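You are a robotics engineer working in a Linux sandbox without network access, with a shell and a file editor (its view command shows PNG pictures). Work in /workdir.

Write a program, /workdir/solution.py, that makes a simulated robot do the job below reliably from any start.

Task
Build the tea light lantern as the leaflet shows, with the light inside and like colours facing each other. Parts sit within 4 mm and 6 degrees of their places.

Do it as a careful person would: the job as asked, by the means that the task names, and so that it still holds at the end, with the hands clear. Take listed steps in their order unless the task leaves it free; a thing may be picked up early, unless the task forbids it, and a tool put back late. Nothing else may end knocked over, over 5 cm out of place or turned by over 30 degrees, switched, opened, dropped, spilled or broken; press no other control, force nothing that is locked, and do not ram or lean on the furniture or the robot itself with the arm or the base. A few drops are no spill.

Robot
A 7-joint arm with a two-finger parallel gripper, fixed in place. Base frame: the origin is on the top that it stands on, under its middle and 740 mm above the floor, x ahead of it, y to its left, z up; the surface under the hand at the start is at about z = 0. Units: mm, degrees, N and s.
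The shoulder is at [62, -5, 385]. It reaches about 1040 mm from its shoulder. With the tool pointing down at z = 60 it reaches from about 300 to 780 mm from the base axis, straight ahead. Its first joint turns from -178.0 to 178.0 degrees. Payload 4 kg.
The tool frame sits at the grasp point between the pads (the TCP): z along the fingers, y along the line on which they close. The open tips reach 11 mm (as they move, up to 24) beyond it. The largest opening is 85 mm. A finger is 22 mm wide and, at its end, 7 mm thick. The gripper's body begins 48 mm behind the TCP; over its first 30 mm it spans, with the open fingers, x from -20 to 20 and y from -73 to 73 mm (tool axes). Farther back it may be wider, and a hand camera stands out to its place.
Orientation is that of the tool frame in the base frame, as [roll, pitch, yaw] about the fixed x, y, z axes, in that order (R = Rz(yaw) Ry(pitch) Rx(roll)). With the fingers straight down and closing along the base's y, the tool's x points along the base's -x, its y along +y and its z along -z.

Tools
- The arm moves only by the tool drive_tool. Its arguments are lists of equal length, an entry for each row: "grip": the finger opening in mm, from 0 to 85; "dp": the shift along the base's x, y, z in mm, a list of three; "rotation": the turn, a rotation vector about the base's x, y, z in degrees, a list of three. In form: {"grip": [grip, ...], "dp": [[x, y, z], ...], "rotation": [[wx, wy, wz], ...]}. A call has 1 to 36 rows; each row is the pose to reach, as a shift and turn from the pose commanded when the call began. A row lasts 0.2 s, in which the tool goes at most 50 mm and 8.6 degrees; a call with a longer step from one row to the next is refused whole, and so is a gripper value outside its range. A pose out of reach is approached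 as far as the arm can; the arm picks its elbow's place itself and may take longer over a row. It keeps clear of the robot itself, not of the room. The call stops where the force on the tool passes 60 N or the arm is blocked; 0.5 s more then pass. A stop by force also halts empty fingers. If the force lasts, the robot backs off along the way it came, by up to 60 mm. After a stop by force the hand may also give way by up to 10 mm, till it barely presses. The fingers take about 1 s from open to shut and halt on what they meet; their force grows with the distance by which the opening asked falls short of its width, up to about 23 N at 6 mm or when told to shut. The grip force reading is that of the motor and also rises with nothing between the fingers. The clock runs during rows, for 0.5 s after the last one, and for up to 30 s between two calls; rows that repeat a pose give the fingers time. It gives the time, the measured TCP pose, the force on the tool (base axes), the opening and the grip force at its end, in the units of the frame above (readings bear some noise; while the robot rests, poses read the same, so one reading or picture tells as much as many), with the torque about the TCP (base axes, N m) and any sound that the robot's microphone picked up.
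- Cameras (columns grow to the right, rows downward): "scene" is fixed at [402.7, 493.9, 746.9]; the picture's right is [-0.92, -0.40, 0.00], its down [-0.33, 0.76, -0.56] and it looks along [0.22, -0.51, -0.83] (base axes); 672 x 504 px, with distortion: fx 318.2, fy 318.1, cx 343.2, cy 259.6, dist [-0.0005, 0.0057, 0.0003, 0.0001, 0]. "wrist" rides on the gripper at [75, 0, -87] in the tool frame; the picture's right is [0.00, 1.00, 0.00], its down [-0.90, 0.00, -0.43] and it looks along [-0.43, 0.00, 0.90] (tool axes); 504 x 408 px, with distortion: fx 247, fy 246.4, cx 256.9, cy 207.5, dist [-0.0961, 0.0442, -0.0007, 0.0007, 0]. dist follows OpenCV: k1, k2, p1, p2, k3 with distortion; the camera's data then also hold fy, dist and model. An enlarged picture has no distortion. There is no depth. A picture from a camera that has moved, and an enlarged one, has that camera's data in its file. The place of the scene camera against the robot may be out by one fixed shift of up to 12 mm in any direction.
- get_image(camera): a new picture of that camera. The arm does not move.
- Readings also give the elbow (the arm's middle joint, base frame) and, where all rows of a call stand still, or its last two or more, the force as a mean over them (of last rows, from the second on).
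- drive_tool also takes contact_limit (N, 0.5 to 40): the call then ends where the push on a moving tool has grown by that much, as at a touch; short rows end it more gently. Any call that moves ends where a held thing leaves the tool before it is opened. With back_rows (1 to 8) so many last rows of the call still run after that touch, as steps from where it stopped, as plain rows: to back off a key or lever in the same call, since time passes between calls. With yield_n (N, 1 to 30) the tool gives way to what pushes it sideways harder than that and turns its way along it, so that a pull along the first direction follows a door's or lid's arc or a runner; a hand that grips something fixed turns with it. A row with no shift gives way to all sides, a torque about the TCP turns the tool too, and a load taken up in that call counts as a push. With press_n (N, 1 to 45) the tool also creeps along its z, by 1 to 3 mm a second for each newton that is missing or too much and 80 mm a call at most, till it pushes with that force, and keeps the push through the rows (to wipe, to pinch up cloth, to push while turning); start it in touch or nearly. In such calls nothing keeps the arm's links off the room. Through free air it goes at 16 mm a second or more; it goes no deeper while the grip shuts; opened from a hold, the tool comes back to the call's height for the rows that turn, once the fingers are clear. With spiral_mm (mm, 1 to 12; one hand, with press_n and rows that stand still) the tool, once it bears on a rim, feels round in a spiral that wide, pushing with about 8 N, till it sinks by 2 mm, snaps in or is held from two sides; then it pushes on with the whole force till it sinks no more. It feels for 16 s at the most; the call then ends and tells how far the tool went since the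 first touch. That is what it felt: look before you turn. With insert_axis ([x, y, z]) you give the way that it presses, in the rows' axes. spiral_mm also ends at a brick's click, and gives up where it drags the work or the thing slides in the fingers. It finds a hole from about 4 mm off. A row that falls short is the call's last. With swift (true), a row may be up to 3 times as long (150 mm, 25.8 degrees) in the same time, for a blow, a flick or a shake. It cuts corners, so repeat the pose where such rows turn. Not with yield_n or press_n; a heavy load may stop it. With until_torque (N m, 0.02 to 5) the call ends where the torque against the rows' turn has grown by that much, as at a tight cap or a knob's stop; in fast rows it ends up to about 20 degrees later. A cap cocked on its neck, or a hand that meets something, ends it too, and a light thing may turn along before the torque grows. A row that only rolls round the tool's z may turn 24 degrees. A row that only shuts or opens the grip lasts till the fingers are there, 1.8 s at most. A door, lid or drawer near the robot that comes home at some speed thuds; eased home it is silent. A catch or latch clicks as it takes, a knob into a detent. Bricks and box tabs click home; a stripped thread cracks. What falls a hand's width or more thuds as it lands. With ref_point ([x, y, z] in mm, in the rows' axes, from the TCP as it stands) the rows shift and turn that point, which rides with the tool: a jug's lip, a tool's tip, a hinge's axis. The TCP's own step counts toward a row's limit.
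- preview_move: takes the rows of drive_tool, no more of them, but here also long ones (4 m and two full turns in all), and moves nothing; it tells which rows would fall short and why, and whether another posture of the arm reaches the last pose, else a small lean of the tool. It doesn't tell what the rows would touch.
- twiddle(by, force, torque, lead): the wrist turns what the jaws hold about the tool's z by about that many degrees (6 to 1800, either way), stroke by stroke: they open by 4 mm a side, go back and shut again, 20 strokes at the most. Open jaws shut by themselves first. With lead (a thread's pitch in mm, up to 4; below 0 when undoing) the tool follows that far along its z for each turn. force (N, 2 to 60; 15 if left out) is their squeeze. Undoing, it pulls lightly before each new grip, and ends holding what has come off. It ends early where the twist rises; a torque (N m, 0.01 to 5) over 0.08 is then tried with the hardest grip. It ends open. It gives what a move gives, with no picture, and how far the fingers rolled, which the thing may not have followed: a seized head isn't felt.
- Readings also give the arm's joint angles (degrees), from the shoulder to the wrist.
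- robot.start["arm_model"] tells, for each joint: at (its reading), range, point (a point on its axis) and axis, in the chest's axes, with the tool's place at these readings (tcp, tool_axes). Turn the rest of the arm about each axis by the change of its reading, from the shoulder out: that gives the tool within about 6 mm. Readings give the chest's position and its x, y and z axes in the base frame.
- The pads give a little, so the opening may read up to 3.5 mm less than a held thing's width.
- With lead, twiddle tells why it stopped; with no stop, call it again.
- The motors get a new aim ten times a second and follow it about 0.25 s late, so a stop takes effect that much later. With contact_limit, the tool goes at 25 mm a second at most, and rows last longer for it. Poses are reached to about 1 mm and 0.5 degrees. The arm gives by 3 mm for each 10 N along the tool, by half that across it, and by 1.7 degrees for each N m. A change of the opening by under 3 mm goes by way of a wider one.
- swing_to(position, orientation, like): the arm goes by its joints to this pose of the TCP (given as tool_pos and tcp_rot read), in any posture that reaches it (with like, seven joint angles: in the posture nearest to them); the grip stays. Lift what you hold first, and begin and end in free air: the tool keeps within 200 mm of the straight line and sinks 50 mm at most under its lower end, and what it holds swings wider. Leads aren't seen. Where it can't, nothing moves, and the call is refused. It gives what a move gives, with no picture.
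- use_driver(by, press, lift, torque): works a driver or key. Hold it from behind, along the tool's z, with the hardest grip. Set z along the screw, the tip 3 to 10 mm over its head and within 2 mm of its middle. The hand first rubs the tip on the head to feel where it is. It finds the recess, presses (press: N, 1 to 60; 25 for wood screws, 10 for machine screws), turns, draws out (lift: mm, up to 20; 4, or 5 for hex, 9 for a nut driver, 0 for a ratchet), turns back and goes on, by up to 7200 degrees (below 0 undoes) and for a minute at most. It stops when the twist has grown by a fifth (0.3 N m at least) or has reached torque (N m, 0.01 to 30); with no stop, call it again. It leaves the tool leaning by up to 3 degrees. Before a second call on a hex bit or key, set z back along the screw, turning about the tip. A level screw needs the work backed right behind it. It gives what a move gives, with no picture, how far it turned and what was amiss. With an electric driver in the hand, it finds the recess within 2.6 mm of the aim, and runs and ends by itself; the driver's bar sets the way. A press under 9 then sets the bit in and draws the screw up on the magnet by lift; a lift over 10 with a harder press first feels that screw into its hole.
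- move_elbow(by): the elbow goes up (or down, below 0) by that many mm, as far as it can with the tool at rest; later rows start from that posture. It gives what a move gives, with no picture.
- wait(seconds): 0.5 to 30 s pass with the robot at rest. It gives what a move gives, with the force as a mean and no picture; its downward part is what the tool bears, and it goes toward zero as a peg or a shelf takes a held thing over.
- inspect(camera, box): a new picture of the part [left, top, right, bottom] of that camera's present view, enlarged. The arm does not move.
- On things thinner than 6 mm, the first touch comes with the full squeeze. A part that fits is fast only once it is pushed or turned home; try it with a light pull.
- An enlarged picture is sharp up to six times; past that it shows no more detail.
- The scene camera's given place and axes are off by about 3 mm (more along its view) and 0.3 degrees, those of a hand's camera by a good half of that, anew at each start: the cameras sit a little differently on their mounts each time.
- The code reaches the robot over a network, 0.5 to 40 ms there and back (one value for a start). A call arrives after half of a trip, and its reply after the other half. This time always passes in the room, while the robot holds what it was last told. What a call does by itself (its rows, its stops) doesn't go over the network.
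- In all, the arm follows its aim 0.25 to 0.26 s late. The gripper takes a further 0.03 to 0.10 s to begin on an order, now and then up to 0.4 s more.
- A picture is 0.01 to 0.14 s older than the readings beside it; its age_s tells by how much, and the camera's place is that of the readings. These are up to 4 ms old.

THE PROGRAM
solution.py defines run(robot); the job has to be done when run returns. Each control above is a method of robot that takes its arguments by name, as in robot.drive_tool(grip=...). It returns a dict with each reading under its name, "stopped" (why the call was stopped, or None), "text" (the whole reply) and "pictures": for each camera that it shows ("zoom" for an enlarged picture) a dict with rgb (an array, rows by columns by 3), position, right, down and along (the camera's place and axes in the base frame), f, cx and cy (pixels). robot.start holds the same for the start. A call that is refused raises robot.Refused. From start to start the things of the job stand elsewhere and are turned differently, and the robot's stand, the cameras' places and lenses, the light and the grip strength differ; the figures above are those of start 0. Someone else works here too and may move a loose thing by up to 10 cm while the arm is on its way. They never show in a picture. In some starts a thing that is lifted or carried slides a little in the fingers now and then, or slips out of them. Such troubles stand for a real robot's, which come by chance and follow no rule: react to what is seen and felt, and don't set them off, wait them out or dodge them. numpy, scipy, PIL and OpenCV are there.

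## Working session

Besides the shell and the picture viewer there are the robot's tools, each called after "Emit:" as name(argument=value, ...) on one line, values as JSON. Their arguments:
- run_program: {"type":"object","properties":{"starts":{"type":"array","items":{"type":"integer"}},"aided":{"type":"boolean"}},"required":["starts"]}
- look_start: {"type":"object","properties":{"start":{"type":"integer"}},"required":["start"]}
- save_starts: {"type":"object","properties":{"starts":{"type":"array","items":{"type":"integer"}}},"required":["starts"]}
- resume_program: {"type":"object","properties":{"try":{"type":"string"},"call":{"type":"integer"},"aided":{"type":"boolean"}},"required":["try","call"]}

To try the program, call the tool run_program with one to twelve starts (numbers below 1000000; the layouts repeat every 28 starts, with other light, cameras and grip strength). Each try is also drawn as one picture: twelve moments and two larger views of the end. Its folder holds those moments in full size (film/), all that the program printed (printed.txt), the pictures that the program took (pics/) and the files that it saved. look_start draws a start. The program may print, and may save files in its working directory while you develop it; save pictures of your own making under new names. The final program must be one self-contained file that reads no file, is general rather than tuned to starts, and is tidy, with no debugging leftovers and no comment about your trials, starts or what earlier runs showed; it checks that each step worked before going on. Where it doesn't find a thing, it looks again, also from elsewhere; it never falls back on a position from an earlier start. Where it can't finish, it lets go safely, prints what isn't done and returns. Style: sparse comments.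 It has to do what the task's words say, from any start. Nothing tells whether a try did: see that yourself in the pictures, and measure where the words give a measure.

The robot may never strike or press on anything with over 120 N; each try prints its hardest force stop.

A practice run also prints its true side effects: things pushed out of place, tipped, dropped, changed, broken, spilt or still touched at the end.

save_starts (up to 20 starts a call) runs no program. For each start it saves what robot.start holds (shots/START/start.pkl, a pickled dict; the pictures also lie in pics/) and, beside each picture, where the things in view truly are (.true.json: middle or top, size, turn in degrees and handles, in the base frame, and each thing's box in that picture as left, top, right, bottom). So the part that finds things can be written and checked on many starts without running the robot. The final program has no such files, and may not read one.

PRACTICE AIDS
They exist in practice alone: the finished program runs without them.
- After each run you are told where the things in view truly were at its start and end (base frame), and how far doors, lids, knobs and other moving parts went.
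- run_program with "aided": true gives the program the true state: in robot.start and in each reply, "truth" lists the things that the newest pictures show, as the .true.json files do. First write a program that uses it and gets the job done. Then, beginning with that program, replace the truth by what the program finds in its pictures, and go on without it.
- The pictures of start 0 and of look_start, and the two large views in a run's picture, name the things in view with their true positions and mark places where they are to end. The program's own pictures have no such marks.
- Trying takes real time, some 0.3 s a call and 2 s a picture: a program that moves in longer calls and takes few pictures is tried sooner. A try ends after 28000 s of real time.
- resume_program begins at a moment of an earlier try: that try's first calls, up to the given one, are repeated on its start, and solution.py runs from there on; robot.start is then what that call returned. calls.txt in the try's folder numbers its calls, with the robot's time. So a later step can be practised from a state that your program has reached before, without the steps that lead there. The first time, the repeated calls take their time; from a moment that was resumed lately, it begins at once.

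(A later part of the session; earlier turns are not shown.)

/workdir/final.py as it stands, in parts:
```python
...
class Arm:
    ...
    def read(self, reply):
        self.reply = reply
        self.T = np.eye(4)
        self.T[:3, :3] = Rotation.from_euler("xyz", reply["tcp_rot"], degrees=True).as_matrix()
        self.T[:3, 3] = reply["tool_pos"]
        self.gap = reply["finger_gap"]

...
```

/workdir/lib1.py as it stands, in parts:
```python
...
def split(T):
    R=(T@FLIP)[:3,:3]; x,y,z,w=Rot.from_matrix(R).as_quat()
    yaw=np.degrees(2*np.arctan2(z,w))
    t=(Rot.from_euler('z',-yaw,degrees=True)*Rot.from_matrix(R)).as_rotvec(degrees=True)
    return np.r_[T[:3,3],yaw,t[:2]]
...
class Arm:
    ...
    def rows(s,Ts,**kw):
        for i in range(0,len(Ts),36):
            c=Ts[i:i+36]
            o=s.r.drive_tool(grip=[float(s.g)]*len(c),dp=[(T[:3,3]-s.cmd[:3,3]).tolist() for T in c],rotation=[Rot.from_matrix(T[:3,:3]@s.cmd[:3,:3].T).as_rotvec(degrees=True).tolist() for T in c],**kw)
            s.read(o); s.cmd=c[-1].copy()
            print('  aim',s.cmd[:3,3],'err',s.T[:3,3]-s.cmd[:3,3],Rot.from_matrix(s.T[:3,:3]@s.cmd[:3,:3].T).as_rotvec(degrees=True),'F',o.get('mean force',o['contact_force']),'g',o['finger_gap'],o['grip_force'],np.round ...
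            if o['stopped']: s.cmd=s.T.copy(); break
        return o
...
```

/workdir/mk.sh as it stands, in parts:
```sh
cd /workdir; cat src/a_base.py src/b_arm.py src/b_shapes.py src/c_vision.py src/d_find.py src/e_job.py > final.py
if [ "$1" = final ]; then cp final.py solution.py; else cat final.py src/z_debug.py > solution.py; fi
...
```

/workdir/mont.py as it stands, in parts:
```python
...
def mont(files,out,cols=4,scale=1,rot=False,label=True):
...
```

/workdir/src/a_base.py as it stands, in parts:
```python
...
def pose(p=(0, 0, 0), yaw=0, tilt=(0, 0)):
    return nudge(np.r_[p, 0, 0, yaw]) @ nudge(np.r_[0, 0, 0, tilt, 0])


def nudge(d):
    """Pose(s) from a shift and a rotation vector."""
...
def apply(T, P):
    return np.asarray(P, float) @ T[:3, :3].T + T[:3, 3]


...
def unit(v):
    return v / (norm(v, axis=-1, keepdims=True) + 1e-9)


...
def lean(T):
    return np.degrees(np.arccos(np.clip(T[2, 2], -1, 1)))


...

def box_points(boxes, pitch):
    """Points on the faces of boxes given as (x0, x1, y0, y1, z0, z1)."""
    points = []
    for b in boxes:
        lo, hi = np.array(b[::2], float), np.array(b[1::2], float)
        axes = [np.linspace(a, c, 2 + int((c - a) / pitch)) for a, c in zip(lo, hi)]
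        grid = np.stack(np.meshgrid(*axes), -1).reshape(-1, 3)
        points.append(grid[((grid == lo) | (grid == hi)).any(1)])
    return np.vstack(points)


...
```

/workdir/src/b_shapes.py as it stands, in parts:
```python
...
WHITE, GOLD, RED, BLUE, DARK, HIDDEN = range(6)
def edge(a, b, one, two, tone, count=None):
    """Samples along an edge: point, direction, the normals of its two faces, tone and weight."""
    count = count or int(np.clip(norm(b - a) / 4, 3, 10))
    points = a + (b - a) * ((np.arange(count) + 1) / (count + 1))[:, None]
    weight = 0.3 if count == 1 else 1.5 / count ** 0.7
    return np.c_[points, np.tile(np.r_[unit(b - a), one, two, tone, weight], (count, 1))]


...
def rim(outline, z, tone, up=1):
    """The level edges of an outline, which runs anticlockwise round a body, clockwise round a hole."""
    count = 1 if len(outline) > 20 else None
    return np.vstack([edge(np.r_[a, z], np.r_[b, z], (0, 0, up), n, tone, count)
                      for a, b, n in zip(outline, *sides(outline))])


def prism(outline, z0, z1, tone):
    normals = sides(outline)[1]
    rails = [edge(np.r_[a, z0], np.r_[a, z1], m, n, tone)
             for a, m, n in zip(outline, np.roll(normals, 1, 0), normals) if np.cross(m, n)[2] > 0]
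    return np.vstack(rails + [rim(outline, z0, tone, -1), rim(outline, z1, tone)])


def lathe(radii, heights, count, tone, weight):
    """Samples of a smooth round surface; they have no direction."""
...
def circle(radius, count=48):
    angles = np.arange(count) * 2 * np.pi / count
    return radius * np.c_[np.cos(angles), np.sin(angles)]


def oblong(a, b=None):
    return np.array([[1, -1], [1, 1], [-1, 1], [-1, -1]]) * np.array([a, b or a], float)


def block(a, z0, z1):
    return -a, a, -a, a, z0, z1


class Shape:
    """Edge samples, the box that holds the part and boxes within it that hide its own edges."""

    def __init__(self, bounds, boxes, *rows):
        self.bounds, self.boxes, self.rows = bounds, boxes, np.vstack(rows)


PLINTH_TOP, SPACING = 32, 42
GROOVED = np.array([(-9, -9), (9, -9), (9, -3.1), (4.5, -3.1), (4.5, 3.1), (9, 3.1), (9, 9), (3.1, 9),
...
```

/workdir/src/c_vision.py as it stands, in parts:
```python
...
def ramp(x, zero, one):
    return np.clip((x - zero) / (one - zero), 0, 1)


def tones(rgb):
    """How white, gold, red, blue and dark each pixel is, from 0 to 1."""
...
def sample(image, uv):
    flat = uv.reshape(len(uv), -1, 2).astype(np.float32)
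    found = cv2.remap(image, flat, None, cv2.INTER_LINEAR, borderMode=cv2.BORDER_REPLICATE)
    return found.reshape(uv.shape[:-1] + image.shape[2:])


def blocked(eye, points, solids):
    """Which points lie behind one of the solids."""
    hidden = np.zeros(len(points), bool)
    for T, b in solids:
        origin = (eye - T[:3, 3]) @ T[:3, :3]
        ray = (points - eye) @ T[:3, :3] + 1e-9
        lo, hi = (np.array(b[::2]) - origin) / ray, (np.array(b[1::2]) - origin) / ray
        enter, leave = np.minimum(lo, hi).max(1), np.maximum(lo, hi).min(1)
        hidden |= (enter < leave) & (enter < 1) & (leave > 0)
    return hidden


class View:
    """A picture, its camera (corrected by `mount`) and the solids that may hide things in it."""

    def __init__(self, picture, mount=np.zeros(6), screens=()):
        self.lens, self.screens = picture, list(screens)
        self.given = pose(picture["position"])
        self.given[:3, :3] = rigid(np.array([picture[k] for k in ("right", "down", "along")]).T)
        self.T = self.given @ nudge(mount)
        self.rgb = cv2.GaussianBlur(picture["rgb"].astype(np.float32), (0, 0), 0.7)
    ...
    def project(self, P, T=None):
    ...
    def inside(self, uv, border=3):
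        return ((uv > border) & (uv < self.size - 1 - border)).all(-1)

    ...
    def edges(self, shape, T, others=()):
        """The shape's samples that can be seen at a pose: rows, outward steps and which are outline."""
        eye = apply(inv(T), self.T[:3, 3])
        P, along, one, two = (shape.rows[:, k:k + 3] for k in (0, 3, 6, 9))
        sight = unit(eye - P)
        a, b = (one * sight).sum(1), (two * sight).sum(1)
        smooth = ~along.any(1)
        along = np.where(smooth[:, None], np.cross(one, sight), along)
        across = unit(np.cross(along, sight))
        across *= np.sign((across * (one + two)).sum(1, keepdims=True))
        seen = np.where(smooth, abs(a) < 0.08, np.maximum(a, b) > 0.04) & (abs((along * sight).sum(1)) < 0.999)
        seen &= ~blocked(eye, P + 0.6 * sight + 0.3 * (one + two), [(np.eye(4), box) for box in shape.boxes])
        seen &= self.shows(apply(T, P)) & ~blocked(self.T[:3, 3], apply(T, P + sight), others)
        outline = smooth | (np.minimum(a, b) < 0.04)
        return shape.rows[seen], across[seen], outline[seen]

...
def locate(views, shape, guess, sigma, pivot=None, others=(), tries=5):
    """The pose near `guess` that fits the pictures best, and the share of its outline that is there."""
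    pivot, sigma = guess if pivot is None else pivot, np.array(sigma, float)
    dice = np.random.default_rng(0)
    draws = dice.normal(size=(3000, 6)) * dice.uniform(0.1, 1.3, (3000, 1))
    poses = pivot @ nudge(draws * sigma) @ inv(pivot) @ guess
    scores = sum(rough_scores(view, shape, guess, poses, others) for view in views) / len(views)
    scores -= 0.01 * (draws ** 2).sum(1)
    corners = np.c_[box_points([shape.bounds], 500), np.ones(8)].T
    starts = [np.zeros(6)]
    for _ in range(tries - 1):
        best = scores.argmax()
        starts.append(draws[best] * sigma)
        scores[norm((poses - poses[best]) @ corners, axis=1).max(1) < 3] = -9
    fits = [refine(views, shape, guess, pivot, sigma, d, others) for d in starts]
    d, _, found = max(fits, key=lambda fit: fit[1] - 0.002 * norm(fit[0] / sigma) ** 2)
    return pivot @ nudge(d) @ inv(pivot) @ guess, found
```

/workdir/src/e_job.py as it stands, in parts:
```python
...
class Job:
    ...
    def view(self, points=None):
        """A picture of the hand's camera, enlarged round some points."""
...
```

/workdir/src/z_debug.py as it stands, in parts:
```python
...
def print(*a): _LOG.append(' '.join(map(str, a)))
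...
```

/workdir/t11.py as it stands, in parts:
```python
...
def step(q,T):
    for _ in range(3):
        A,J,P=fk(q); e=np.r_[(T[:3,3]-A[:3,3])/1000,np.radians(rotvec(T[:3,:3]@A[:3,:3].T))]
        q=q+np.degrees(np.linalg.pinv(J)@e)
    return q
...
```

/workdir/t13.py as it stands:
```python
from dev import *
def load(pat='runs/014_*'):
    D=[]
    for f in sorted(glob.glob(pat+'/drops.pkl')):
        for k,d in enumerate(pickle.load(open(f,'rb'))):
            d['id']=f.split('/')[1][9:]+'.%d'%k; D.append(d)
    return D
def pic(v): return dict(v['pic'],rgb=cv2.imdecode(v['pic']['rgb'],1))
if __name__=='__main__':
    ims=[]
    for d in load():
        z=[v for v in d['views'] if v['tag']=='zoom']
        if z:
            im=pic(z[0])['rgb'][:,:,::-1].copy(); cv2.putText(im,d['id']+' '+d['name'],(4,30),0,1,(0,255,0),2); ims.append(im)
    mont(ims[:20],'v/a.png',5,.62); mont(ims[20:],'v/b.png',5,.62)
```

View /workdir/v/a.png

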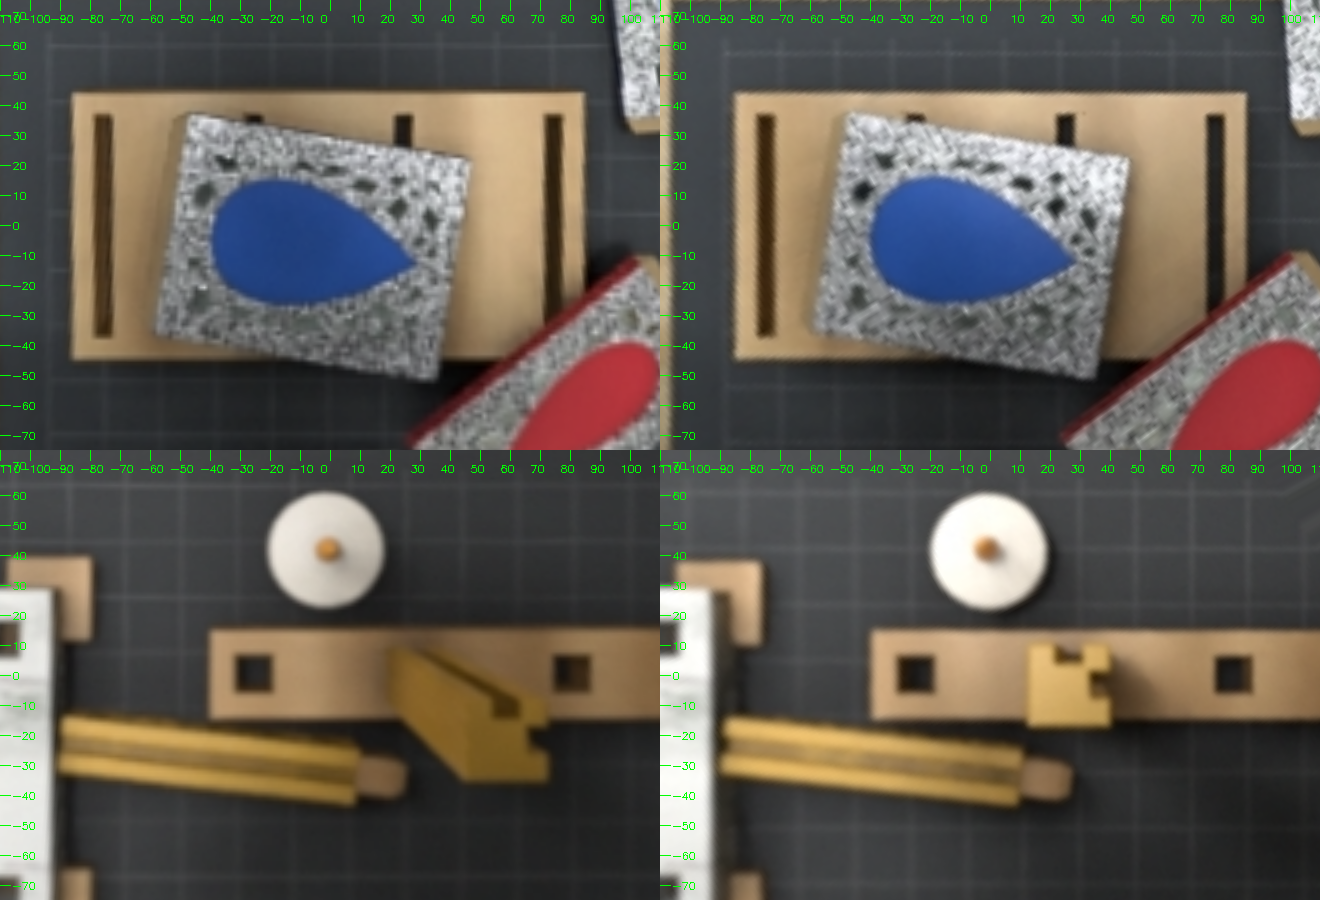

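View /workdir/v/b.png

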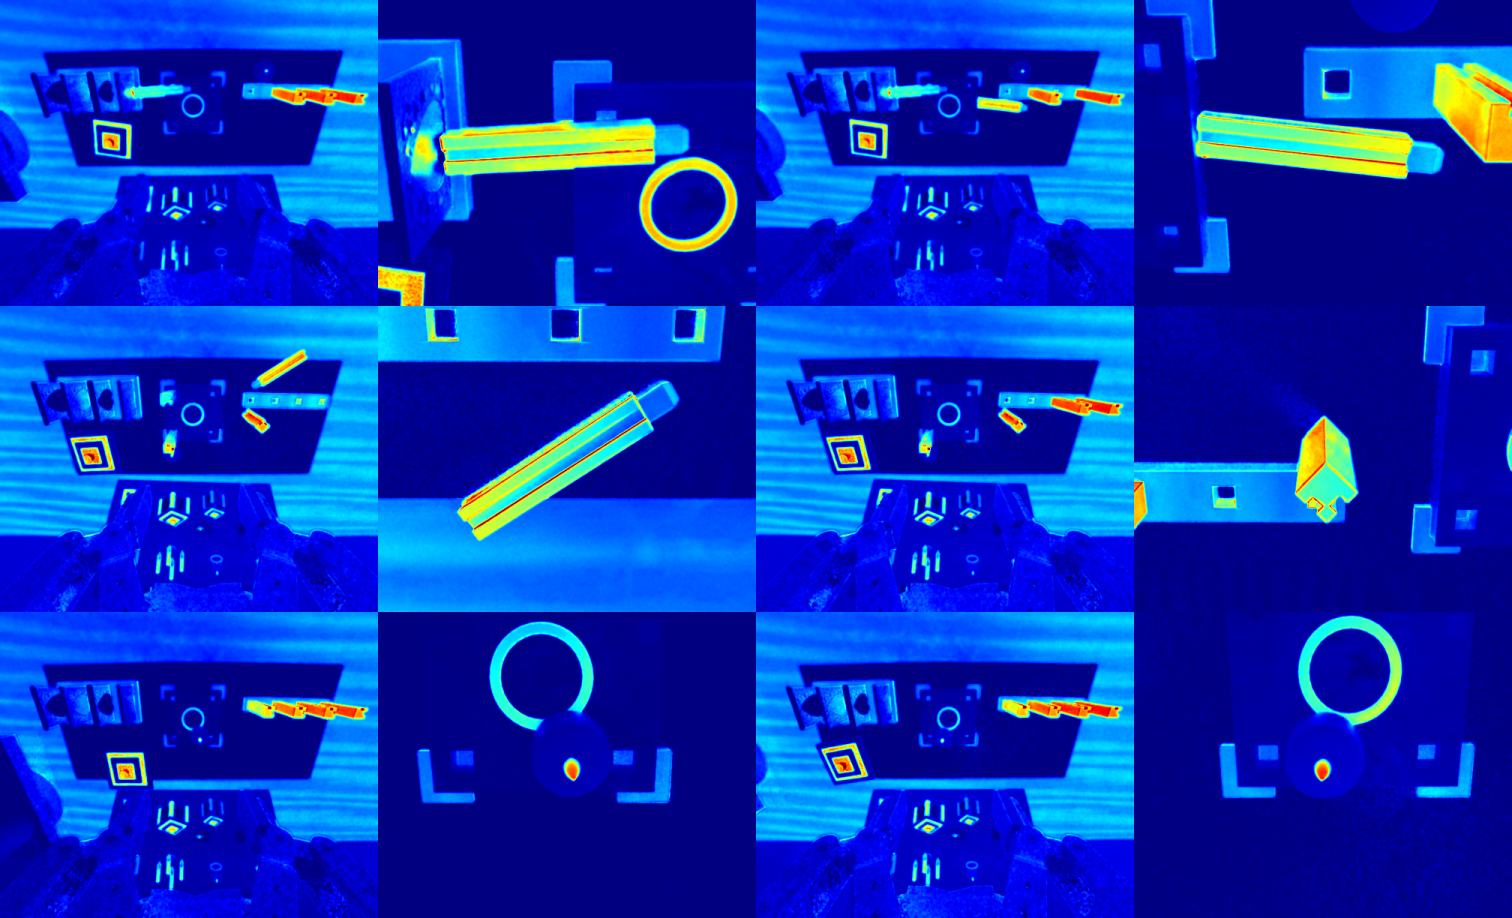

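```bash
cd /workdir; cp -r src src_v1; python - <<'E'
s=open('src/b_shapes.py').read()
a=s.index('class Shape:'); b=s.index('PLINTH_TOP, SPACING')
s=s[:a]+'''def patch(points, normal, area):
    """Samples of a coloured surface: point and normal, which is as long as the sample's area."""
    return np.c_[points, np.broadcast_to(np.multiply(normal, area / len(points)), np.shape(points))]


def turned(rows, yaws):
    """Copies of edge or surface samples, turned about z."""
    n = min(rows.shape[1], 12)
    return np.vstack([np.c_[apply(pose(yaw=yaw), rows[:, :n].reshape(-1, 3)).reshape(-1, n), rows[:, n:]]
                      for yaw in yaws])


def lattice(x, y, z):
    return np.stack(np.meshgrid(x, y, z), -1).reshape(-1, 3)


@dataclass(eq=False)
class Shape:
    bounds: tuple
    hull: list  # boxes round it
    boxes: list  # boxes within it
    rows: np.ndarray  # edge samples
    tone: int = GOLD
    skin: np.ndarray = None  # surface samples of that tone

    def middle(self):
        return np.array([0, 0, sum(self.bounds[4:]) / 2])

    def corners(self, margin=0, below=0):
        return box_points([np.array(self.bounds) + (-margin, margin, -margin, margin, -margin - below, margin)], 500)


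def plinth_shape():
    edges = [rim(oblong(58), 32, WHITE), rim(circle(25), 38, GOLD), rim(circle(19.8)[::-1], 38, GOLD)]
    edges += [rim(oblong(6.25)[::-1] + c, 32, WHITE) for c in oblong(SPACING)]
    return Shape(block(67, 0, 38), [RING, block(58, 0, 32), block(67, 0, 21)], [block(57.5, 8, 31.8)], np.vstack(edges))


def light_shape():
    flame = (2.5, 3.9, 4.1, 3.4, 2.45, 1.3, 0.5), (20, 23, 26, 30, 33, 36, 38)
    edges = [rim(circle(19), 2.2, WHITE, -1), rim(circle(19), 18, WHITE), lathe((19, 19), (4, 16), 2, WHITE, 0.2),
             lathe(*flame, 16, GOLD, 0.1)]
    skin = lathe(*flame, 8, GOLD, 1)[::6]
    return Shape(block(19, 0, 38), [block(19, 0, 18), block(4, 0, 38)], [block(13, 0, 18), block(2.2, 18, 32)],
                 np.vstack(edges), GOLD, patch(skin[:, :3], skin[:, 6:9], 330))


def post_shape():
    outline = np.array([(-9, -9), (9, -9), (9, -3.1), (4.5, -3.1), (4.5, 3.1), (9, 3.1), (9, 9), (3.1, 9),
                        (3.1, 4.5), (-3.1, 4.5), (-3.1, 9), (-9, 9)])
    boxes = [(-9, 4.5, -9, 4.5, 0, 100), (3.1, 9, 3.1, 9, 0, 100), (-9, 9, -9, -3.1, 0, 100),
             (-9, -3.1, -9, 9, 0, 100), block(6, -14, 0)]
    side = patch(lattice(9, (-7, 0, 7), np.linspace(2, 98, 11)), (1, 0, 0), 1800)
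    skin = np.vstack([side, patch(lattice((0, 7), 7, 100), (0, 0, 1), 70)])
    return Shape(block(9, -17, 100), [block(9, -17, 100)], boxes,
                 np.vstack([prism(outline, 0, 100, GOLD), rim(oblong(6), -14, GOLD, -1)]),
                 GOLD, turned(skin, QUARTERS))


def panel_shape(tone):
    edges = prism(oblong(36.5, 2.5), 5, 99, tone)
    edges[abs(edges[:, 4]) > 0.5, 13] *= 2.5  # seen edge-on, only the short edges place it
    t = np.linspace(0.3, 2 * np.pi - 0.3, 41)
    drop = np.c_[26.3 * np.sin(t) * np.sin(t / 2) ** 0.93, 0 * t + 2.5, 52.8 + 34.2 * np.cos(t)]
    face, centre = np.array([0, 1.0, 0]), np.array([0, 2.5, 46])
    paint = np.vstack([edge(a, b, face, unit(np.cross(unit(b - a), face) - 3 * face), tone, 1)
                       for a, b in zip(drop, drop[1:])])
    paint[:, 13] = 0.5
    skin = [patch(centre + k * (drop[::2] - centre), face, area) for k, area in ((0.9, 800), (0.68, 650), (0.35, 500))]
    skin += [patch(lattice(36.5, 0, np.linspace(8, 96, 9)), (1, 0, 0), 470),
             patch(lattice((5, 19, 33), 0, 99), (0, 0, 1), 180)]
    box = (-37, 37, -2.5, 2.5, 0, 99)
    return Shape(box, [box], [(-36.5, 36.5, -2.5, 2.5, 5, 99)], np.vstack([edges, turned(paint, (0, 180))]),
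                 tone, turned(np.vstack(skin), (0, 180)))


def roof_shape():
    boxes = [block(*step[:3]) for step in STEPS] + [block(10, 28, 48)]
    skin = [patch(lattice(a - inset, np.linspace(6 - a, a - 12, 6), z), (0, 0, 1), 12 * (a - 6))
            for a, _, z, _ in STEPS[1::2] for inset in (2, 9)]
    return Shape(block(58, 0, 50), boxes + [block(33, 0, 9)], boxes,
                 np.vstack([rim(oblong(a), z, tone) for a, _, z, tone in STEPS]), GOLD, turned(np.vstack(skin), QUARTERS))


PLINTH_TOP, SPACING, QUARTERS = 32, 42, (0, 90, 180, 270)
RING = block(25, 32, 38)
STEPS = [(58 - 12 * k, 8.6 + 5 * k, 13.6 + 5 * k, (WHITE, GOLD)[k % 2]) for k in range(4)]
PLINTH, LIGHT, POST, ROOF = plinth_shape(), light_shape(), post_shape(), roof_shape()
PANELS = {tone: panel_shape(tone) for tone in (RED, BLUE)}
'''
open('src/b_shapes.py','w').write(s)

s=open('src/c_vision.py').read()
a=s.index('def blocked'); b=s.index('class View')
s=s[:a]+'''def first_hit(eye, rays, solids):
    """How far along each ray, in its own lengths, the nearest solid lies."""
    nearest = np.full(len(rays), 1e6)
    for T, b in solids:
        origin, ray = (eye - T[:3, 3]) @ T[:3, :3], rays @ T[:3, :3] + 1e-9
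        lo, hi = (np.array(b[::2]) - origin) / ray, (np.array(b[1::2]) - origin) / ray
        enter, leave = np.minimum(lo, hi).max(1), np.maximum(lo, hi).min(1)
        nearest = np.where((enter < leave) & (enter < nearest) & (leave > 0), enter, nearest)
    return nearest


def blocked(eye, points, solids):
    return first_hit(eye, points - eye, solids) < 1


'''+s[b:]
s=s.replace('''        seen = np.where(smooth, abs(a) < 0.08, np.maximum(a, b) > 0.04) & (abs((along * sight).sum(1)) < 0.999)
''','''        painted = (one * two).sum(1) < -0.5
        seen = np.where(smooth, abs(a) < 0.08, np.where(painted, a > 0.3, np.maximum(a, b) > 0.04))
        seen &= abs((along * sight).sum(1)) < 0.999
''')
s=s.replace("corners = np.c_[box_points([shape.bounds], 500), np.ones(8)].T","corners = np.c_[shape.corners(), np.ones(8)].T")
open('src/c_vision.py','w').write(s)

s=open('src/d_find.py').read()
s+='''

class Clues:
    """Where a picture shows a tone that none of the known lookalikes accounts for."""

    def __init__(self, view, tone, solids, lookalikes):
        self.view, self.eye, lens = view, view.T[:3, 3], view.lens
        uv = np.dstack(np.meshgrid(*(np.arange(0.5, n, 2) for n in view.size)))
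        matrix = np.array([(lens["f"], 0, lens["cx"]), (0, lens.get("fy", lens["f"]), lens["cy"]), (0, 0, 1)])
        xy = cv2.undistortPoints(uv.reshape(-1, 1, 2), matrix, np.array(lens.get("dist") or (0.0,) * 5))[:, 0]
        rays = unit(np.c_[xy, np.ones(len(xy))]) @ view.T[:3, :3].T
        depth, alike = (cv2.resize(first_hit(self.eye, rays, things).reshape(uv.shape[:2]), tuple(view.size),
                                   interpolation=cv2.INTER_NEAREST)
                        for things in (solids + view.screens, [(T, grown(box, 2.5)) for T, box in lookalikes]))
        _, g, b = cv2.split(view.rgb + 5)
        colour = view.tones[..., tone] * (ramp((g - b) / (g + b), 0.2, 0.32) if tone == GOLD else 1)
        odds = np.minimum(2 * colour - 1, np.where(alike < depth + 5, 0, 1))
        self.maps = np.dstack([odds, depth.clip(0, 3000)]).astype(np.float32)

    def odds(self, P, hidden):
        """From -1 to 1 for points that would be seen."""
        uv = self.view.project(P)
        found = sample(self.maps, uv)
        return np.where(self.view.inside(uv) & (norm(P - self.eye, axis=-1) < found[..., 1] + 6), found[..., 0], hidden)

    def gain(self, skin, poses):
        """The area of tone that each pose would account for, less the area where it is missing."""
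        P, normals = (skin[:, k:k + 3] @ poses[:, :3, :3].transpose(0, 2, 1) for k in (0, 3))
        P += poses[:, None, :3, 3]
        return (self.odds(P, -0.1) * (normals * unit(self.eye - P)).sum(-1).clip(0)).sum(1)


def match_skin(clues, shape, spot, half):
    """The pose, however it is tilted, that best accounts for the clues round a spot, and its gain."""
    dice, across = np.random.default_rng(0), np.arange(-half, half + 1, 4)
    cells = lattice(spot[0] + across, spot[1] + across, np.arange(2, 200, 4)).reshape(len(across) * 10, -1, 3)
    votes = sum(clue.odds(cells, 0) for clue in clues).clip(0).ravel() ** 6 + 1e-9
    cells = cells.reshape(-1, 3)[dice.choice(len(votes), 6000, p=votes / votes.sum())]
    poses = nudge(np.c_[cells, Rotation.random(len(cells), random_state=1).as_rotvec(degrees=True)])
    poses = poses @ nudge(np.c_[-dice.choice(shape.skin[:, :3], len(cells)), 0 * cells])
    centre = pose(shape.skin[:, :3].mean(0))
    size = norm(shape.skin[:, :3] - centre[:3, 3], axis=1).max()
    gains = sum(clue.gain(shape.skin, poses) for clue in clues)
    for keep, spread in zip(np.geomspace(80, 5, 16).astype(int), np.geomspace(0.2, 0.02, 16)):
        poses = poses[np.argsort(-gains)[:keep]]
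        d = dice.normal(size=(keep, 30, 6)) * dice.uniform(0, spread, (keep, 30, 1)) * np.repeat((size, 100), 3)
        d[:, 0] = 0
        poses = poses[:, None] @ centre @ nudge(d.reshape(-1, 6)).reshape(keep, 30, 4, 4) @ inv(centre)
        gains = sum(clue.gain(shape.skin, poses.reshape(-1, 4, 4)) for clue in clues).reshape(keep, 30)
        poses, gains = poses[np.arange(keep), gains.argmax(1)], gains.max(1)
    return poses[gains.argmax()], gains.max() / len(clues) / norm(shape.skin[:, 3:], axis=1).sum()
'''
open('src/d_find.py','w').write(s)
s=open('src/a_base.py').read()
s=s.replace('''def box_points(''','''def grown(box, margin):
    return np.add(box, (-margin, margin) * 3)


def box_points(''')
open('src/a_base.py','w').write(s)
s=open('src/b_shapes.py').read()
s=s.replace("box_points([np.array(self.bounds) + (-margin, margin, -margin, margin, -margin - below, margin)], 500)","box_points([grown(self.bounds, margin) - (0, 0, 0, 0, below, 0)], 500)")
open('src/b_shapes.py','w').write(s)
E
cat > t16.py <<'E'
from t13 import *
GROUND = [(-900, 900, -600, 600, -50, 0), (-320, 320, -165, 115, -50, 8)]
RACKS = [(110, 299, 15, 45, 0, 28), (-285, -115, -9, 79, 0, 30)]
LEAFLET = pose((0, -192, 0), 0, (31, 0)), (-330, 330, -60, 0, 0, 315)
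SH={'tea light':LIGHT,'post':POST,'roof':ROOF,'red panel':PANELS[RED],'blue panel':PANELS[BLUE]}
def world(d,extra):
    parts=[(SH[n],T) for n,T in d['parts']]+extra; sh=SH[d['name']]
    cover=[(d['kit'],b) for b in RACKS]+[(d['plinth'],b) for b in PLINTH.boxes]+[(T,b) for s,T in parts for b in s.boxes]
    alike=[(d['kit']@LEAFLET[0],LEAFLET[1])]+[(d['plinth'],RING)]*(sh.tone==GOLD)+[(T,b) for s,T in parts if s.tone==sh.tone for b in s.hull]
    return sh,cover,alike
def views(d,tag): return [View(pic(v),d['mount'],v['screens']) for v in d['views'] if v['tag'] in tag]
if __name__=='__main__':
    out={}; extra={}
    for d in load():
        if not d['truth']: continue
        ex=extra.setdefault(d['id'].split('.')[0],[])
        sh,cover,alike=world(d,ex); t=d['truth']; t0=time.time()
        g=[(d['kit'],b) for b in GROUND]
        T0,g0=match_skin([Clues(v,sh.tone,cover+g,alike) for v in views(d,('near',))],sh,np.array(t['centre'])+(60,-50,0),240); t1=time.time()
        V=views(d,('zoom',))
        T,g1=match_skin([Clues(v,sh.tone,cover+g,alike) for v in V],sh,apply(T0,sh.middle()),80)
        print(d['id'],d['name'],'wide %.2f'%g0,apply(T0,sh.middle())-t['centre'],'%.0f'%lean(T0),'close %.2f'%g1,apply(T,sh.middle())-t['centre'],'%.0f'%lean(T),'true tilt',t['tilt'],'%.1f %.1f s'%(t1-t0,time.time()-t1))
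        out[d['id']]=(T0,T,list(ex)); ex.append((sh,T))
    pickle.dump({k:(a,b,[([n for n in SH if SH[n] is s][0],T) for s,T in e]) for k,(a,b,e) in out.items()},open('v/skin.pkl','wb'))
E
python t16.py
```

```text
Traceback (most recent call last):
  File "/workdir/t16.py", line 19, in <module>
    T0,g0=match_skin([Clues(v,sh.tone,cover+g,alike) for v in views(d,('near',))],sh,np.array(t['centre'])+(60,-50,0),240); t1=time.time()
                      ~~~~~^^^^^^^^^^^^^^^^^^^^^^^^^
  File "src/d_find.py", line 57, in __init__
    xy = cv2.undistortPoints(uv.reshape(-1, 1, 2), matrix, np.array(lens.get("dist") or (0.0,) * 5))[:, 0]
                                                                    ^^^^^^^^^^^^^^^^^^^^^^^^^^^^^^
ValueError: The truth value of an array with more than one element is ambiguous. Use a.any() or a.all()
```

```bash
cd /workdir; sed -i 's/np.array(lens.get("dist") or (0.0,) \* 5))/lens.get("dist"))/' src/d_find.py; python t16.py
```

```text
12.0 tea light wide 0.00 [123.13 -37.83  91.25] 3 close -0.01 [183.09 -94.08 150.7 ] 133 true tilt 0 3.0 2.2 s
12.1 post wide 0.00 [-89.35  -8.36 -45.94] 24 close 0.02 [-29.13  -3.56 -18.61] 83 true tilt 92 4.1 3.4 s
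12.2 post wide 0.01 [-194.2    31.68   53.87] 128 close -0.00 [-258.05  110.98  136.58] 119 true tilt 90 4.2 3.4 s
12.3 post wide 0.01 [ 9.25 -0.29 31.96] 167 close 0.02 [-1.09 -9.13 40.45] 177 true tilt 0 4.2 3.5 s
12.4 red panel wide 0.32 [-0.38 -0.43 -5.58] 106 close 0.35 [-1.03 -1.09 -6.22] 98 true tilt 107 4.3 3.6 s
12.5 red panel wide 0.30 [ -1.83  -1.36 -13.25] 94 close 0.34 [ -2.21  -3.   -16.98] 88 true tilt 97 4.1 3.4 s
12.6 blue panel wide 0.31 [-1.   -1.2  -8.34] 79 close 0.33 [ -1.77  -1.88 -11.95] 76 true tilt 70 4.6 3.9 s
12.7 blue panel wide 0.01 [-35.22  12.63 -57.77] 141 close 0.01 [-9.56  0.45 -4.  ] 138 true tilt 72 4.2 3.2 s
12.8 roof wide 0.01 [-18.52   1.47 -63.64] 78 close 0.08 [ -7.46 -23.25 -40.08] 76 true tilt 0 2.9 2.4 s
13.0 tea light wide -0.02 [ 4.74 -2.79  8.66] 160 close 0.08 [-0.14 -2.09 -1.8 ] 8 true tilt 12 2.9 2.1 s
13.1 red panel wide 0.02 [ 4.19  0.5  15.91] 173 close 0.08 [1.31 0.63 4.38] 1 true tilt 0 4.1 3.2 s
13.2 blue panel wide 0.23 [ 0.94 -0.    0.79] 105 close 0.24 [ 1.84 -0.94  0.28] 93 true tilt 89 3.8 3.3 s
13.3 roof wide 0.00 [-136.63  165.74   -0.71] 66 close 0.00 [-123.21   83.75   33.83] 145 true tilt 145 3.1 2.4 s
14.0 tea light wide -0.00 [ 176.51 -128.38    3.7 ] 139 close -0.01 [ 243.94 -104.38  146.98] 118 true tilt 0 2.9 2.1 s
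14.1 post wide 0.02 [-1.22  0.39 28.03] 177 close 0.03 [ -0.67  -3.49 -25.62] 0 true tilt 0 4.3 3.3 s
14.2 post wide 0.02 [-38.37 -32.06 -49.35] 10 close 0.03 [-19.07 -17.73 -23.01] 135 true tilt 90 4.0 3.3 s
14.3 red panel wide 0.35 [-1.63 -0.5  -4.94] 93 close 0.37 [-3.39 -0.22 -5.63] 95 true tilt 90 4.1 3.3 s
14.4 red panel wide 0.01 [-10.04  -2.33   7.83] 170 close 0.05 [ 1.65 -0.   -5.45] 113 true tilt 90 4.1 3.2 s
14.5 blue panel wide 0.03 [-8.85  8.8  16.51] 90 close 0.03 [-11.52   1.99   0.77] 88 true tilt 0 4.0 3.4 s
14.6 blue panel wide 0.29 [-0.14 -0.87 -5.17] 88 close 0.31 [-0.29 -1.66 -4.06] 90 true tilt 87 4.0 3.3 s
14.7 roof wide 0.03 [  1.71  -2.51 -11.47] 90 close 0.29 [-0.35  0.21 -4.4 ] 4 true tilt 0 3.1 2.4 s
15.0 tea light wide -0.00 [117.7   27.45  32.42] 170 close -0.01 [104.87  15.24  80.21] 161 true tilt 0 2.6 2.0 s
15.1 red panel wide 0.05 [  2.25   2.91 -11.34] 169 close 0.11 [-1.38 -1.89 -2.63] 99 true tilt 90 3.9 3.1 s
15.2 red panel wide 0.31 [-0.43 -0.76 -6.92] 106 close 0.35 [ 0.45  0.34 -5.05] 98 true tilt 106 3.9 3.1 s
15.4 blue panel wide 0.36 [-1.42 -0.19 -6.95] 95 close 0.37 [-1.96  0.04 -6.02] 97 true tilt 90 3.9 3.3 s
15.5 roof wide 0.20 [ -2.62   0.08 -20.86] 24 close 0.54 [-0.49 -1.37 -0.95] 18 true tilt 17 2.9 2.3 s
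16.0 tea light wide 0.00 [-157.93 -100.65  -19.42] 129 close -0.01 [-198.03 -171.36   -1.97] 136 true tilt 0 2.7 2.0 s
16.1 red panel wide 0.21 [ -2.64  -1.62 -13.99] 98 close 0.27 [-2.1  -0.05 -4.04] 95 true tilt 89 4.0 3.2 s
16.2 blue panel wide 0.26 [-1.27 -0.64 -5.05] 43 close 0.28 [ -3.09  -0.91 -11.77] 49 true tilt 43 4.2 3.3 s
17.0 tea light wide 0.01 [-2.49 -3.18 -7.67] 11 close 0.11 [-1.61 -2.45 -1.72] 8 true tilt 11 2.7 2.1 s
17.1 red panel wide 0.03 [ 0.48  3.02 13.18] 140 close 0.12 [ 0.09 -0.07  2.05] 56 true tilt 52 4.1 3.4 s
17.2 red panel wide 0.25 [-0.95 -0.36 -3.53] 38 close 0.29 [-0.64 -0.67 -5.51] 39 true tilt 37 4.0 3.4 s
17.3 blue panel wide 0.18 [-1.47 -0.88 -3.21] 103 close 0.20 [-1.18 -1.76 -2.61] 102 true tilt 93 4.2 3.4 s
17.4 blue panel wide 0.03 [  4.92 -15.55 -23.01] 167 close 0.04 [  5.66 -15.74 -23.57] 165 true tilt 87 4.8 4.2 s
17.5 roof wide 0.00 [  5.99   7.93 -28.4 ] 113 close 0.02 [  6.03 -15.23 -50.86] 82 true tilt 0 3.4 2.4 s
```

```bash
cd /workdir; cat > t17.py <<'E'
from t16 import *
D={d['id']:d for d in load()}
ims=[]
for id in sys.argv[1:]:
    d=D[id]; sh,cover,alike=world(d,[]); g=[(d['kit'],b) for b in GROUND]
    for v in views(d,('near',))[:1]+views(d,('zoom',))[:1]:
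        c=Clues(v,sh.tone,cover+g,alike)
        ims+= [v.lens['rgb'][:,:,::-1],cv2.cvtColor(((c.maps[...,0]+1)*127).astype(np.uint8),8)]
mont(ims,'v/a.png',4,.7)
E
python t17.py 12.0 12.1 14.2 14.7 14.4
```

```text
(no output)
```

View /workdir/v/a.png

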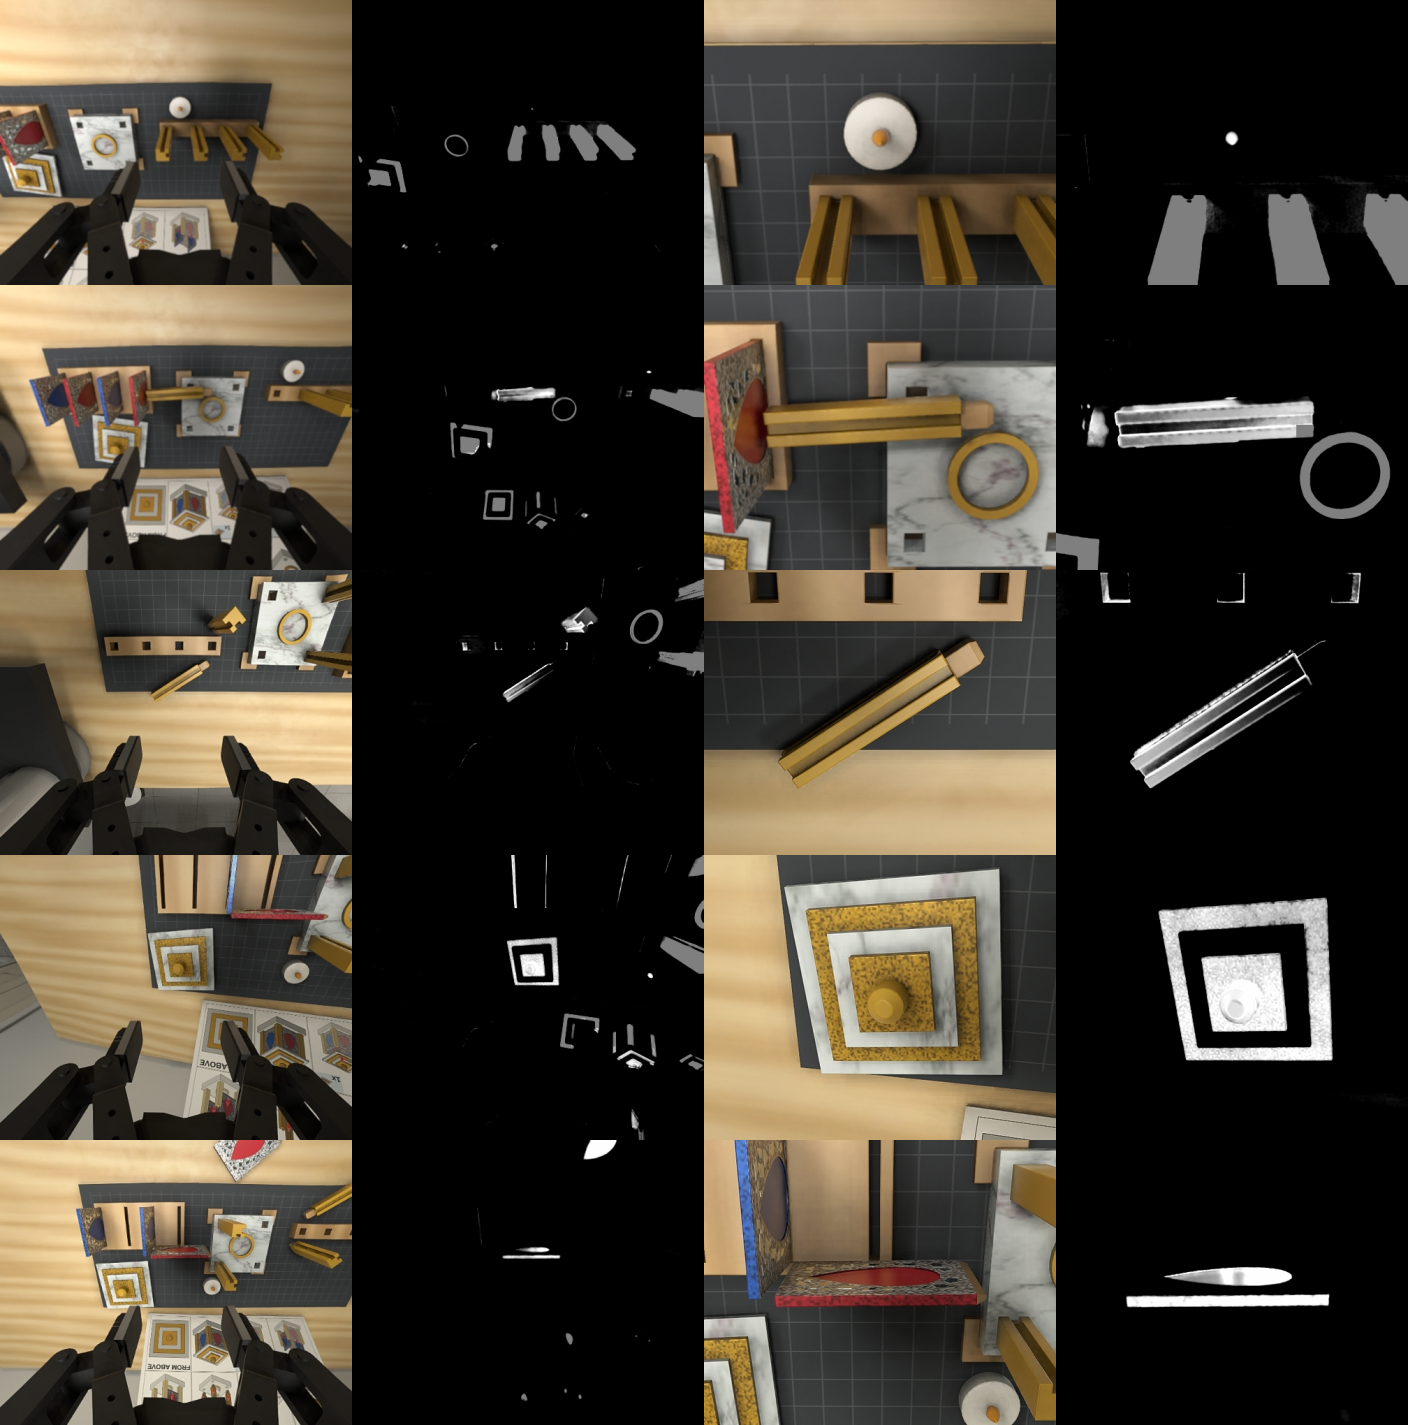

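```bash
cd /workdir; python - <<'E'
s=open('src/c_vision.py').read()
a=s.index('def first_hit'); b=s.index('class View')
o=open('src_v1/c_vision.py').read()
s=s[:a]+o[o.index('def blocked'):o.index('class View')]+s[b:]
open('src/c_vision.py','w').write(s)
s=open('src/d_find.py').read()
s=s[:s.index('class Clues')]+'''def clues(view, tone, lookalikes):
    """Odds, for each pixel, that it shows a tone that none of the known lookalikes accounts for."""
    r, g, b = cv2.split(view.rgb + 5)
    brass = ramp((g - b) / (g + b), 0.2, 0.29) * ramp((r - g) / (r + g), 0.4, 0.3)
    odds = (brass if tone == GOLD else view.tones[..., tone]) - 0.2
    known = np.zeros(odds.shape, np.uint8)
    for T, box in lookalikes:
        uv = view.project(apply(T, box_points([grown(box, 2.5)], 30)))
        cv2.fillConvexPoly(known, cv2.convexHull(uv.clip(-5000, 5000).astype(np.int32)), 1)
    return np.where(known, np.minimum(odds, 0), odds)


def match_skin(views, shape, spot, half, lookalikes):
    """The pose round a spot, however tilted, whose coloured surface covers the most clues, and how much."""
    maps = [np.pad(clues(view, shape.tone, lookalikes), 1) for view in views]

    def odds(P):
        return [sample(image, view.project(P) + 1) for view, image in zip(views, maps)]

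    def gains(poses):
        P, normals = (shape.skin[:, k:k + 3] @ poses[:, :3, :3].transpose(0, 2, 1) for k in (0, 3))
        P += poses[:, None, :3, 3]
        areas = [(normals * unit(view.T[:3, 3] - P)).sum(-1).clip(0) for view in views]
        shares = (np.array(odds(P)) * areas).sum(2) / norm(shape.skin[:, 3:], axis=1).sum()
        return (shares.mean(0) + shares.min(0)) / 2 + 0.005 * P[..., 2].min(1).clip(None, 0)

    dice, across = np.random.default_rng(0), np.arange(-half, half + 1, 4)
    cells = lattice(spot[0] + across, spot[1] + across, np.arange(2, 200, 4))
    votes = sum(odds(cells.reshape(10 * len(across), -1, 3))).clip(0).ravel() ** 6 + 1e-9
    cells = cells[dice.choice(len(cells), 6000, p=votes / votes.sum())]
    poses = nudge(np.c_[cells, Rotation.random(len(cells), 1).as_rotvec(degrees=True)])
    poses = poses @ nudge(np.c_[-dice.choice(shape.skin[:, :3], len(cells)), 0 * cells])
    centre = pose(shape.skin[:, :3].mean(0))
    size = norm(shape.skin[:, :3] - centre[:3, 3], axis=1).max()
    gain = gains(poses)
    for keep, spread in zip(np.geomspace(80, 5, 20).astype(int), np.geomspace(0.3, 0.03, 20)):
        d = dice.normal(size=(keep, 30, 6)) * dice.uniform(0, spread, (keep, 30, 1)) * np.repeat((size, 100), 3)
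        d[:, 0] = 0
        poses = poses[np.argsort(-gain)[:keep], None] @ centre @ nudge(d.reshape(-1, 6)).reshape(keep, 30, 4, 4) @ inv(centre)
        gain = gains(poses.reshape(-1, 4, 4)).reshape(keep, 30)
        poses, gain = poses[np.arange(keep), gain.argmax(1)], gain.max(1)
    return poses[gain.argmax()], gain.max()
'''
open('src/d_find.py','w').write(s)
s=open('t16.py').read()
s=s.replace("match_skin([Clues(v,sh.tone,cover+g,alike) for v in views(d,('near',))],sh,np.array(t['centre'])+(60,-50,0),240)","match_skin(views(d,('near',)),sh,np.array(t['centre'])+(60,-50,0),200,alike)")
s=s.replace("match_skin([Clues(v,sh.tone,cover+g,alike) for v in V],sh,apply(T0,sh.middle()),80)","match_skin(V,sh,np.array(t['centre']),80,alike)")
open('t16.py','w').write(s)
E
python t16.py
```

```text
12.0 tea light wide 0.02 [106.86 -52.71 -24.06] 67 close 0.08 [-1.92 -0.96 -5.43] 11 true tilt 0 1.5 0.7 s
12.1 post wide 0.12 [-24.08  -2.96 -13.73] 85 close 0.16 [-17.81  -1.13  -2.16] 91 true tilt 92 2.6 1.5 s
12.2 post wide 0.05 [-0.96 -2.15 -1.69] 92 close 0.14 [ 1.93 -0.48 -3.09] 89 true tilt 90 2.0 1.7 s
12.3 post wide 0.03 [-12.93  -7.59  -3.8 ] 167 close 0.03 [ -3.81  -7.52 -42.1 ] 8 true tilt 0 2.5 1.8 s
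12.4 red panel wide 0.26 [-0.37 -0.81 -6.8 ] 105 close 0.28 [-0.7  -2.14 -8.71] 94 true tilt 107 2.5 1.7 s
12.5 red panel wide 0.24 [ -6.06  -1.37 -39.98] 92 close 0.26 [ -3.24  -2.75 -22.69] 95 true tilt 97 2.3 1.5 s
12.6 blue panel wide 0.26 [-0.05 -0.89 -5.56] 77 close 0.28 [-1.79 -1.06 -9.16] 77 true tilt 70 2.4 1.8 s
12.7 blue panel wide 0.00 [-5.06  4.44  6.48] 160 close 0.01 [-3.3  -1.19 -0.23] 126 true tilt 72 2.1 1.7 s
12.8 roof wide 0.33 [-0.43 -0.18 -9.14] 3 close 0.51 [ 0.04 -1.   -0.71] 1 true tilt 0 1.8 1.0 s
13.0 tea light wide 0.04 [-0.71 -2.08 -6.59] 9 close 0.10 [-0.48 -1.64 -1.21] 10 true tilt 12 1.1 0.7 s
13.1 red panel wide 0.06 [-0.28 -0.55 -0.8 ] 0 close 0.07 [ 0.23  1.99 -2.47] 6 true tilt 0 2.7 1.9 s
13.2 blue panel wide 0.26 [ -2.86  -0.01 -11.17] 97 close 0.27 [ -3.41  -1.31 -11.47] 100 true tilt 89 2.3 1.7 s
13.3 roof wide 0.00 [-110.15  122.43   41.73] 57 close 0.00 [-17.81 102.25 165.96] 63 true tilt 145 1.6 1.2 s
14.0 tea light wide 0.07 [127.69 -90.64 -10.17] 90 close 0.10 [ 1.69 -2.58 -3.9 ] 14 true tilt 0 1.2 0.6 s
14.1 post wide 0.05 [-2.05 -1.34 -3.77] 1 close 0.06 [-0.96 -0.83 -1.93] 2 true tilt 0 2.5 2.1 s
14.2 post wide 0.10 [-16.19 -10.41  -2.54] 88 close 0.15 [-0.39  0.51  4.98] 76 true tilt 90 2.3 1.6 s
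14.3 red panel wide 0.28 [-0.47 -0.63  0.19] 91 close 0.29 [-1.4  -0.44  1.77] 91 true tilt 90 2.3 1.4 s
14.4 red panel wide 0.06 [-2.22  0.17 -2.14] 91 close 0.08 [ 1.45 -0.31 -2.2 ] 87 true tilt 90 2.5 1.4 s
14.5 blue panel wide 0.04 [-6.3   1.82 11.41] 86 close 0.05 [-0.51 -3.93  1.96] 3 true tilt 0 2.3 1.9 s
14.6 blue panel wide 0.23 [-0.28 -1.68 -7.9 ] 89 close 0.24 [-0.08 -1.77 -4.42] 91 true tilt 87 2.0 2.1 s
14.7 roof wide 0.45 [-0.35  0.04 -4.44] 3 close 0.57 [-0.95  0.61  0.09] 2 true tilt 0 1.2 0.9 s
15.0 tea light wide 0.00 [228.02  11.66 -31.06] 121 close 0.00 [-73.01  44.07  66.66] 137 true tilt 0 0.9 0.6 s
15.1 red panel wide 0.06 [-0.57 -0.65 -4.  ] 90 close 0.08 [ 0.51 -0.98  0.81] 93 true tilt 90 3.5 1.7 s
15.2 red panel wide 0.26 [-0.87 -0.86 -8.9 ] 98 close 0.28 [ 0.34  0.51 -5.36] 98 true tilt 106 2.8 1.4 s
15.4 blue panel wide 0.29 [-2.09 -0.18 -9.31] 98 close 0.29 [-1.31 -1.06 -8.74] 97 true tilt 90 2.7 2.5 s
15.5 roof wide 0.59 [-0.35 -0.11 -7.13] 15 close 0.68 [ 0.26  0.36 -1.99] 12 true tilt 17 1.2 1.0 s
16.0 tea light wide 0.00 [232.09  67.89 107.62] 99 close 0.00 [ 61.7  -54.98 150.17] 142 true tilt 0 0.9 0.6 s
16.1 red panel wide 0.16 [ -4.84   1.82 -19.9 ] 92 close 0.19 [-2.26  0.21 -5.79] 96 true tilt 89 2.8 1.9 s
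16.2 blue panel wide 0.20 [-1.54 -1.75 -9.15] 45 close 0.24 [-0.56 -1.28 -3.28] 45 true tilt 43 2.3 1.7 s
17.0 tea light wide 0.07 [-2.72 -2.05 -6.78] 12 close 0.12 [-2.47 -0.88 -2.15] 14 true tilt 11 1.1 0.8 s
17.1 red panel wide 0.08 [-0.92 -0.34 -1.88] 51 close 0.10 [ 0.27 -0.66 -1.53] 56 true tilt 52 3.2 2.7 s
17.2 red panel wide 0.20 [-1.34 -1.59 -9.25] 38 close 0.22 [-0.49 -0.03 -0.59] 38 true tilt 37 3.3 2.3 s
17.3 blue panel wide 0.11 [-2.4  -1.05 -6.44] 96 close 0.13 [-3.95 -1.9  -8.07] 104 true tilt 93 3.1 2.7 s
17.4 blue panel wide 0.02 [  8.86 -13.94  11.62] 173 close 0.03 [-2.45 -2.19 -2.9 ] 74 true tilt 87 3.1 1.8 s
17.5 roof wide 0.11 [ -1.13  -0.4  -19.36] 18 close 0.20 [ 0.43 -0.17 -2.4 ] 6 true tilt 0 1.4 1.0 s
```

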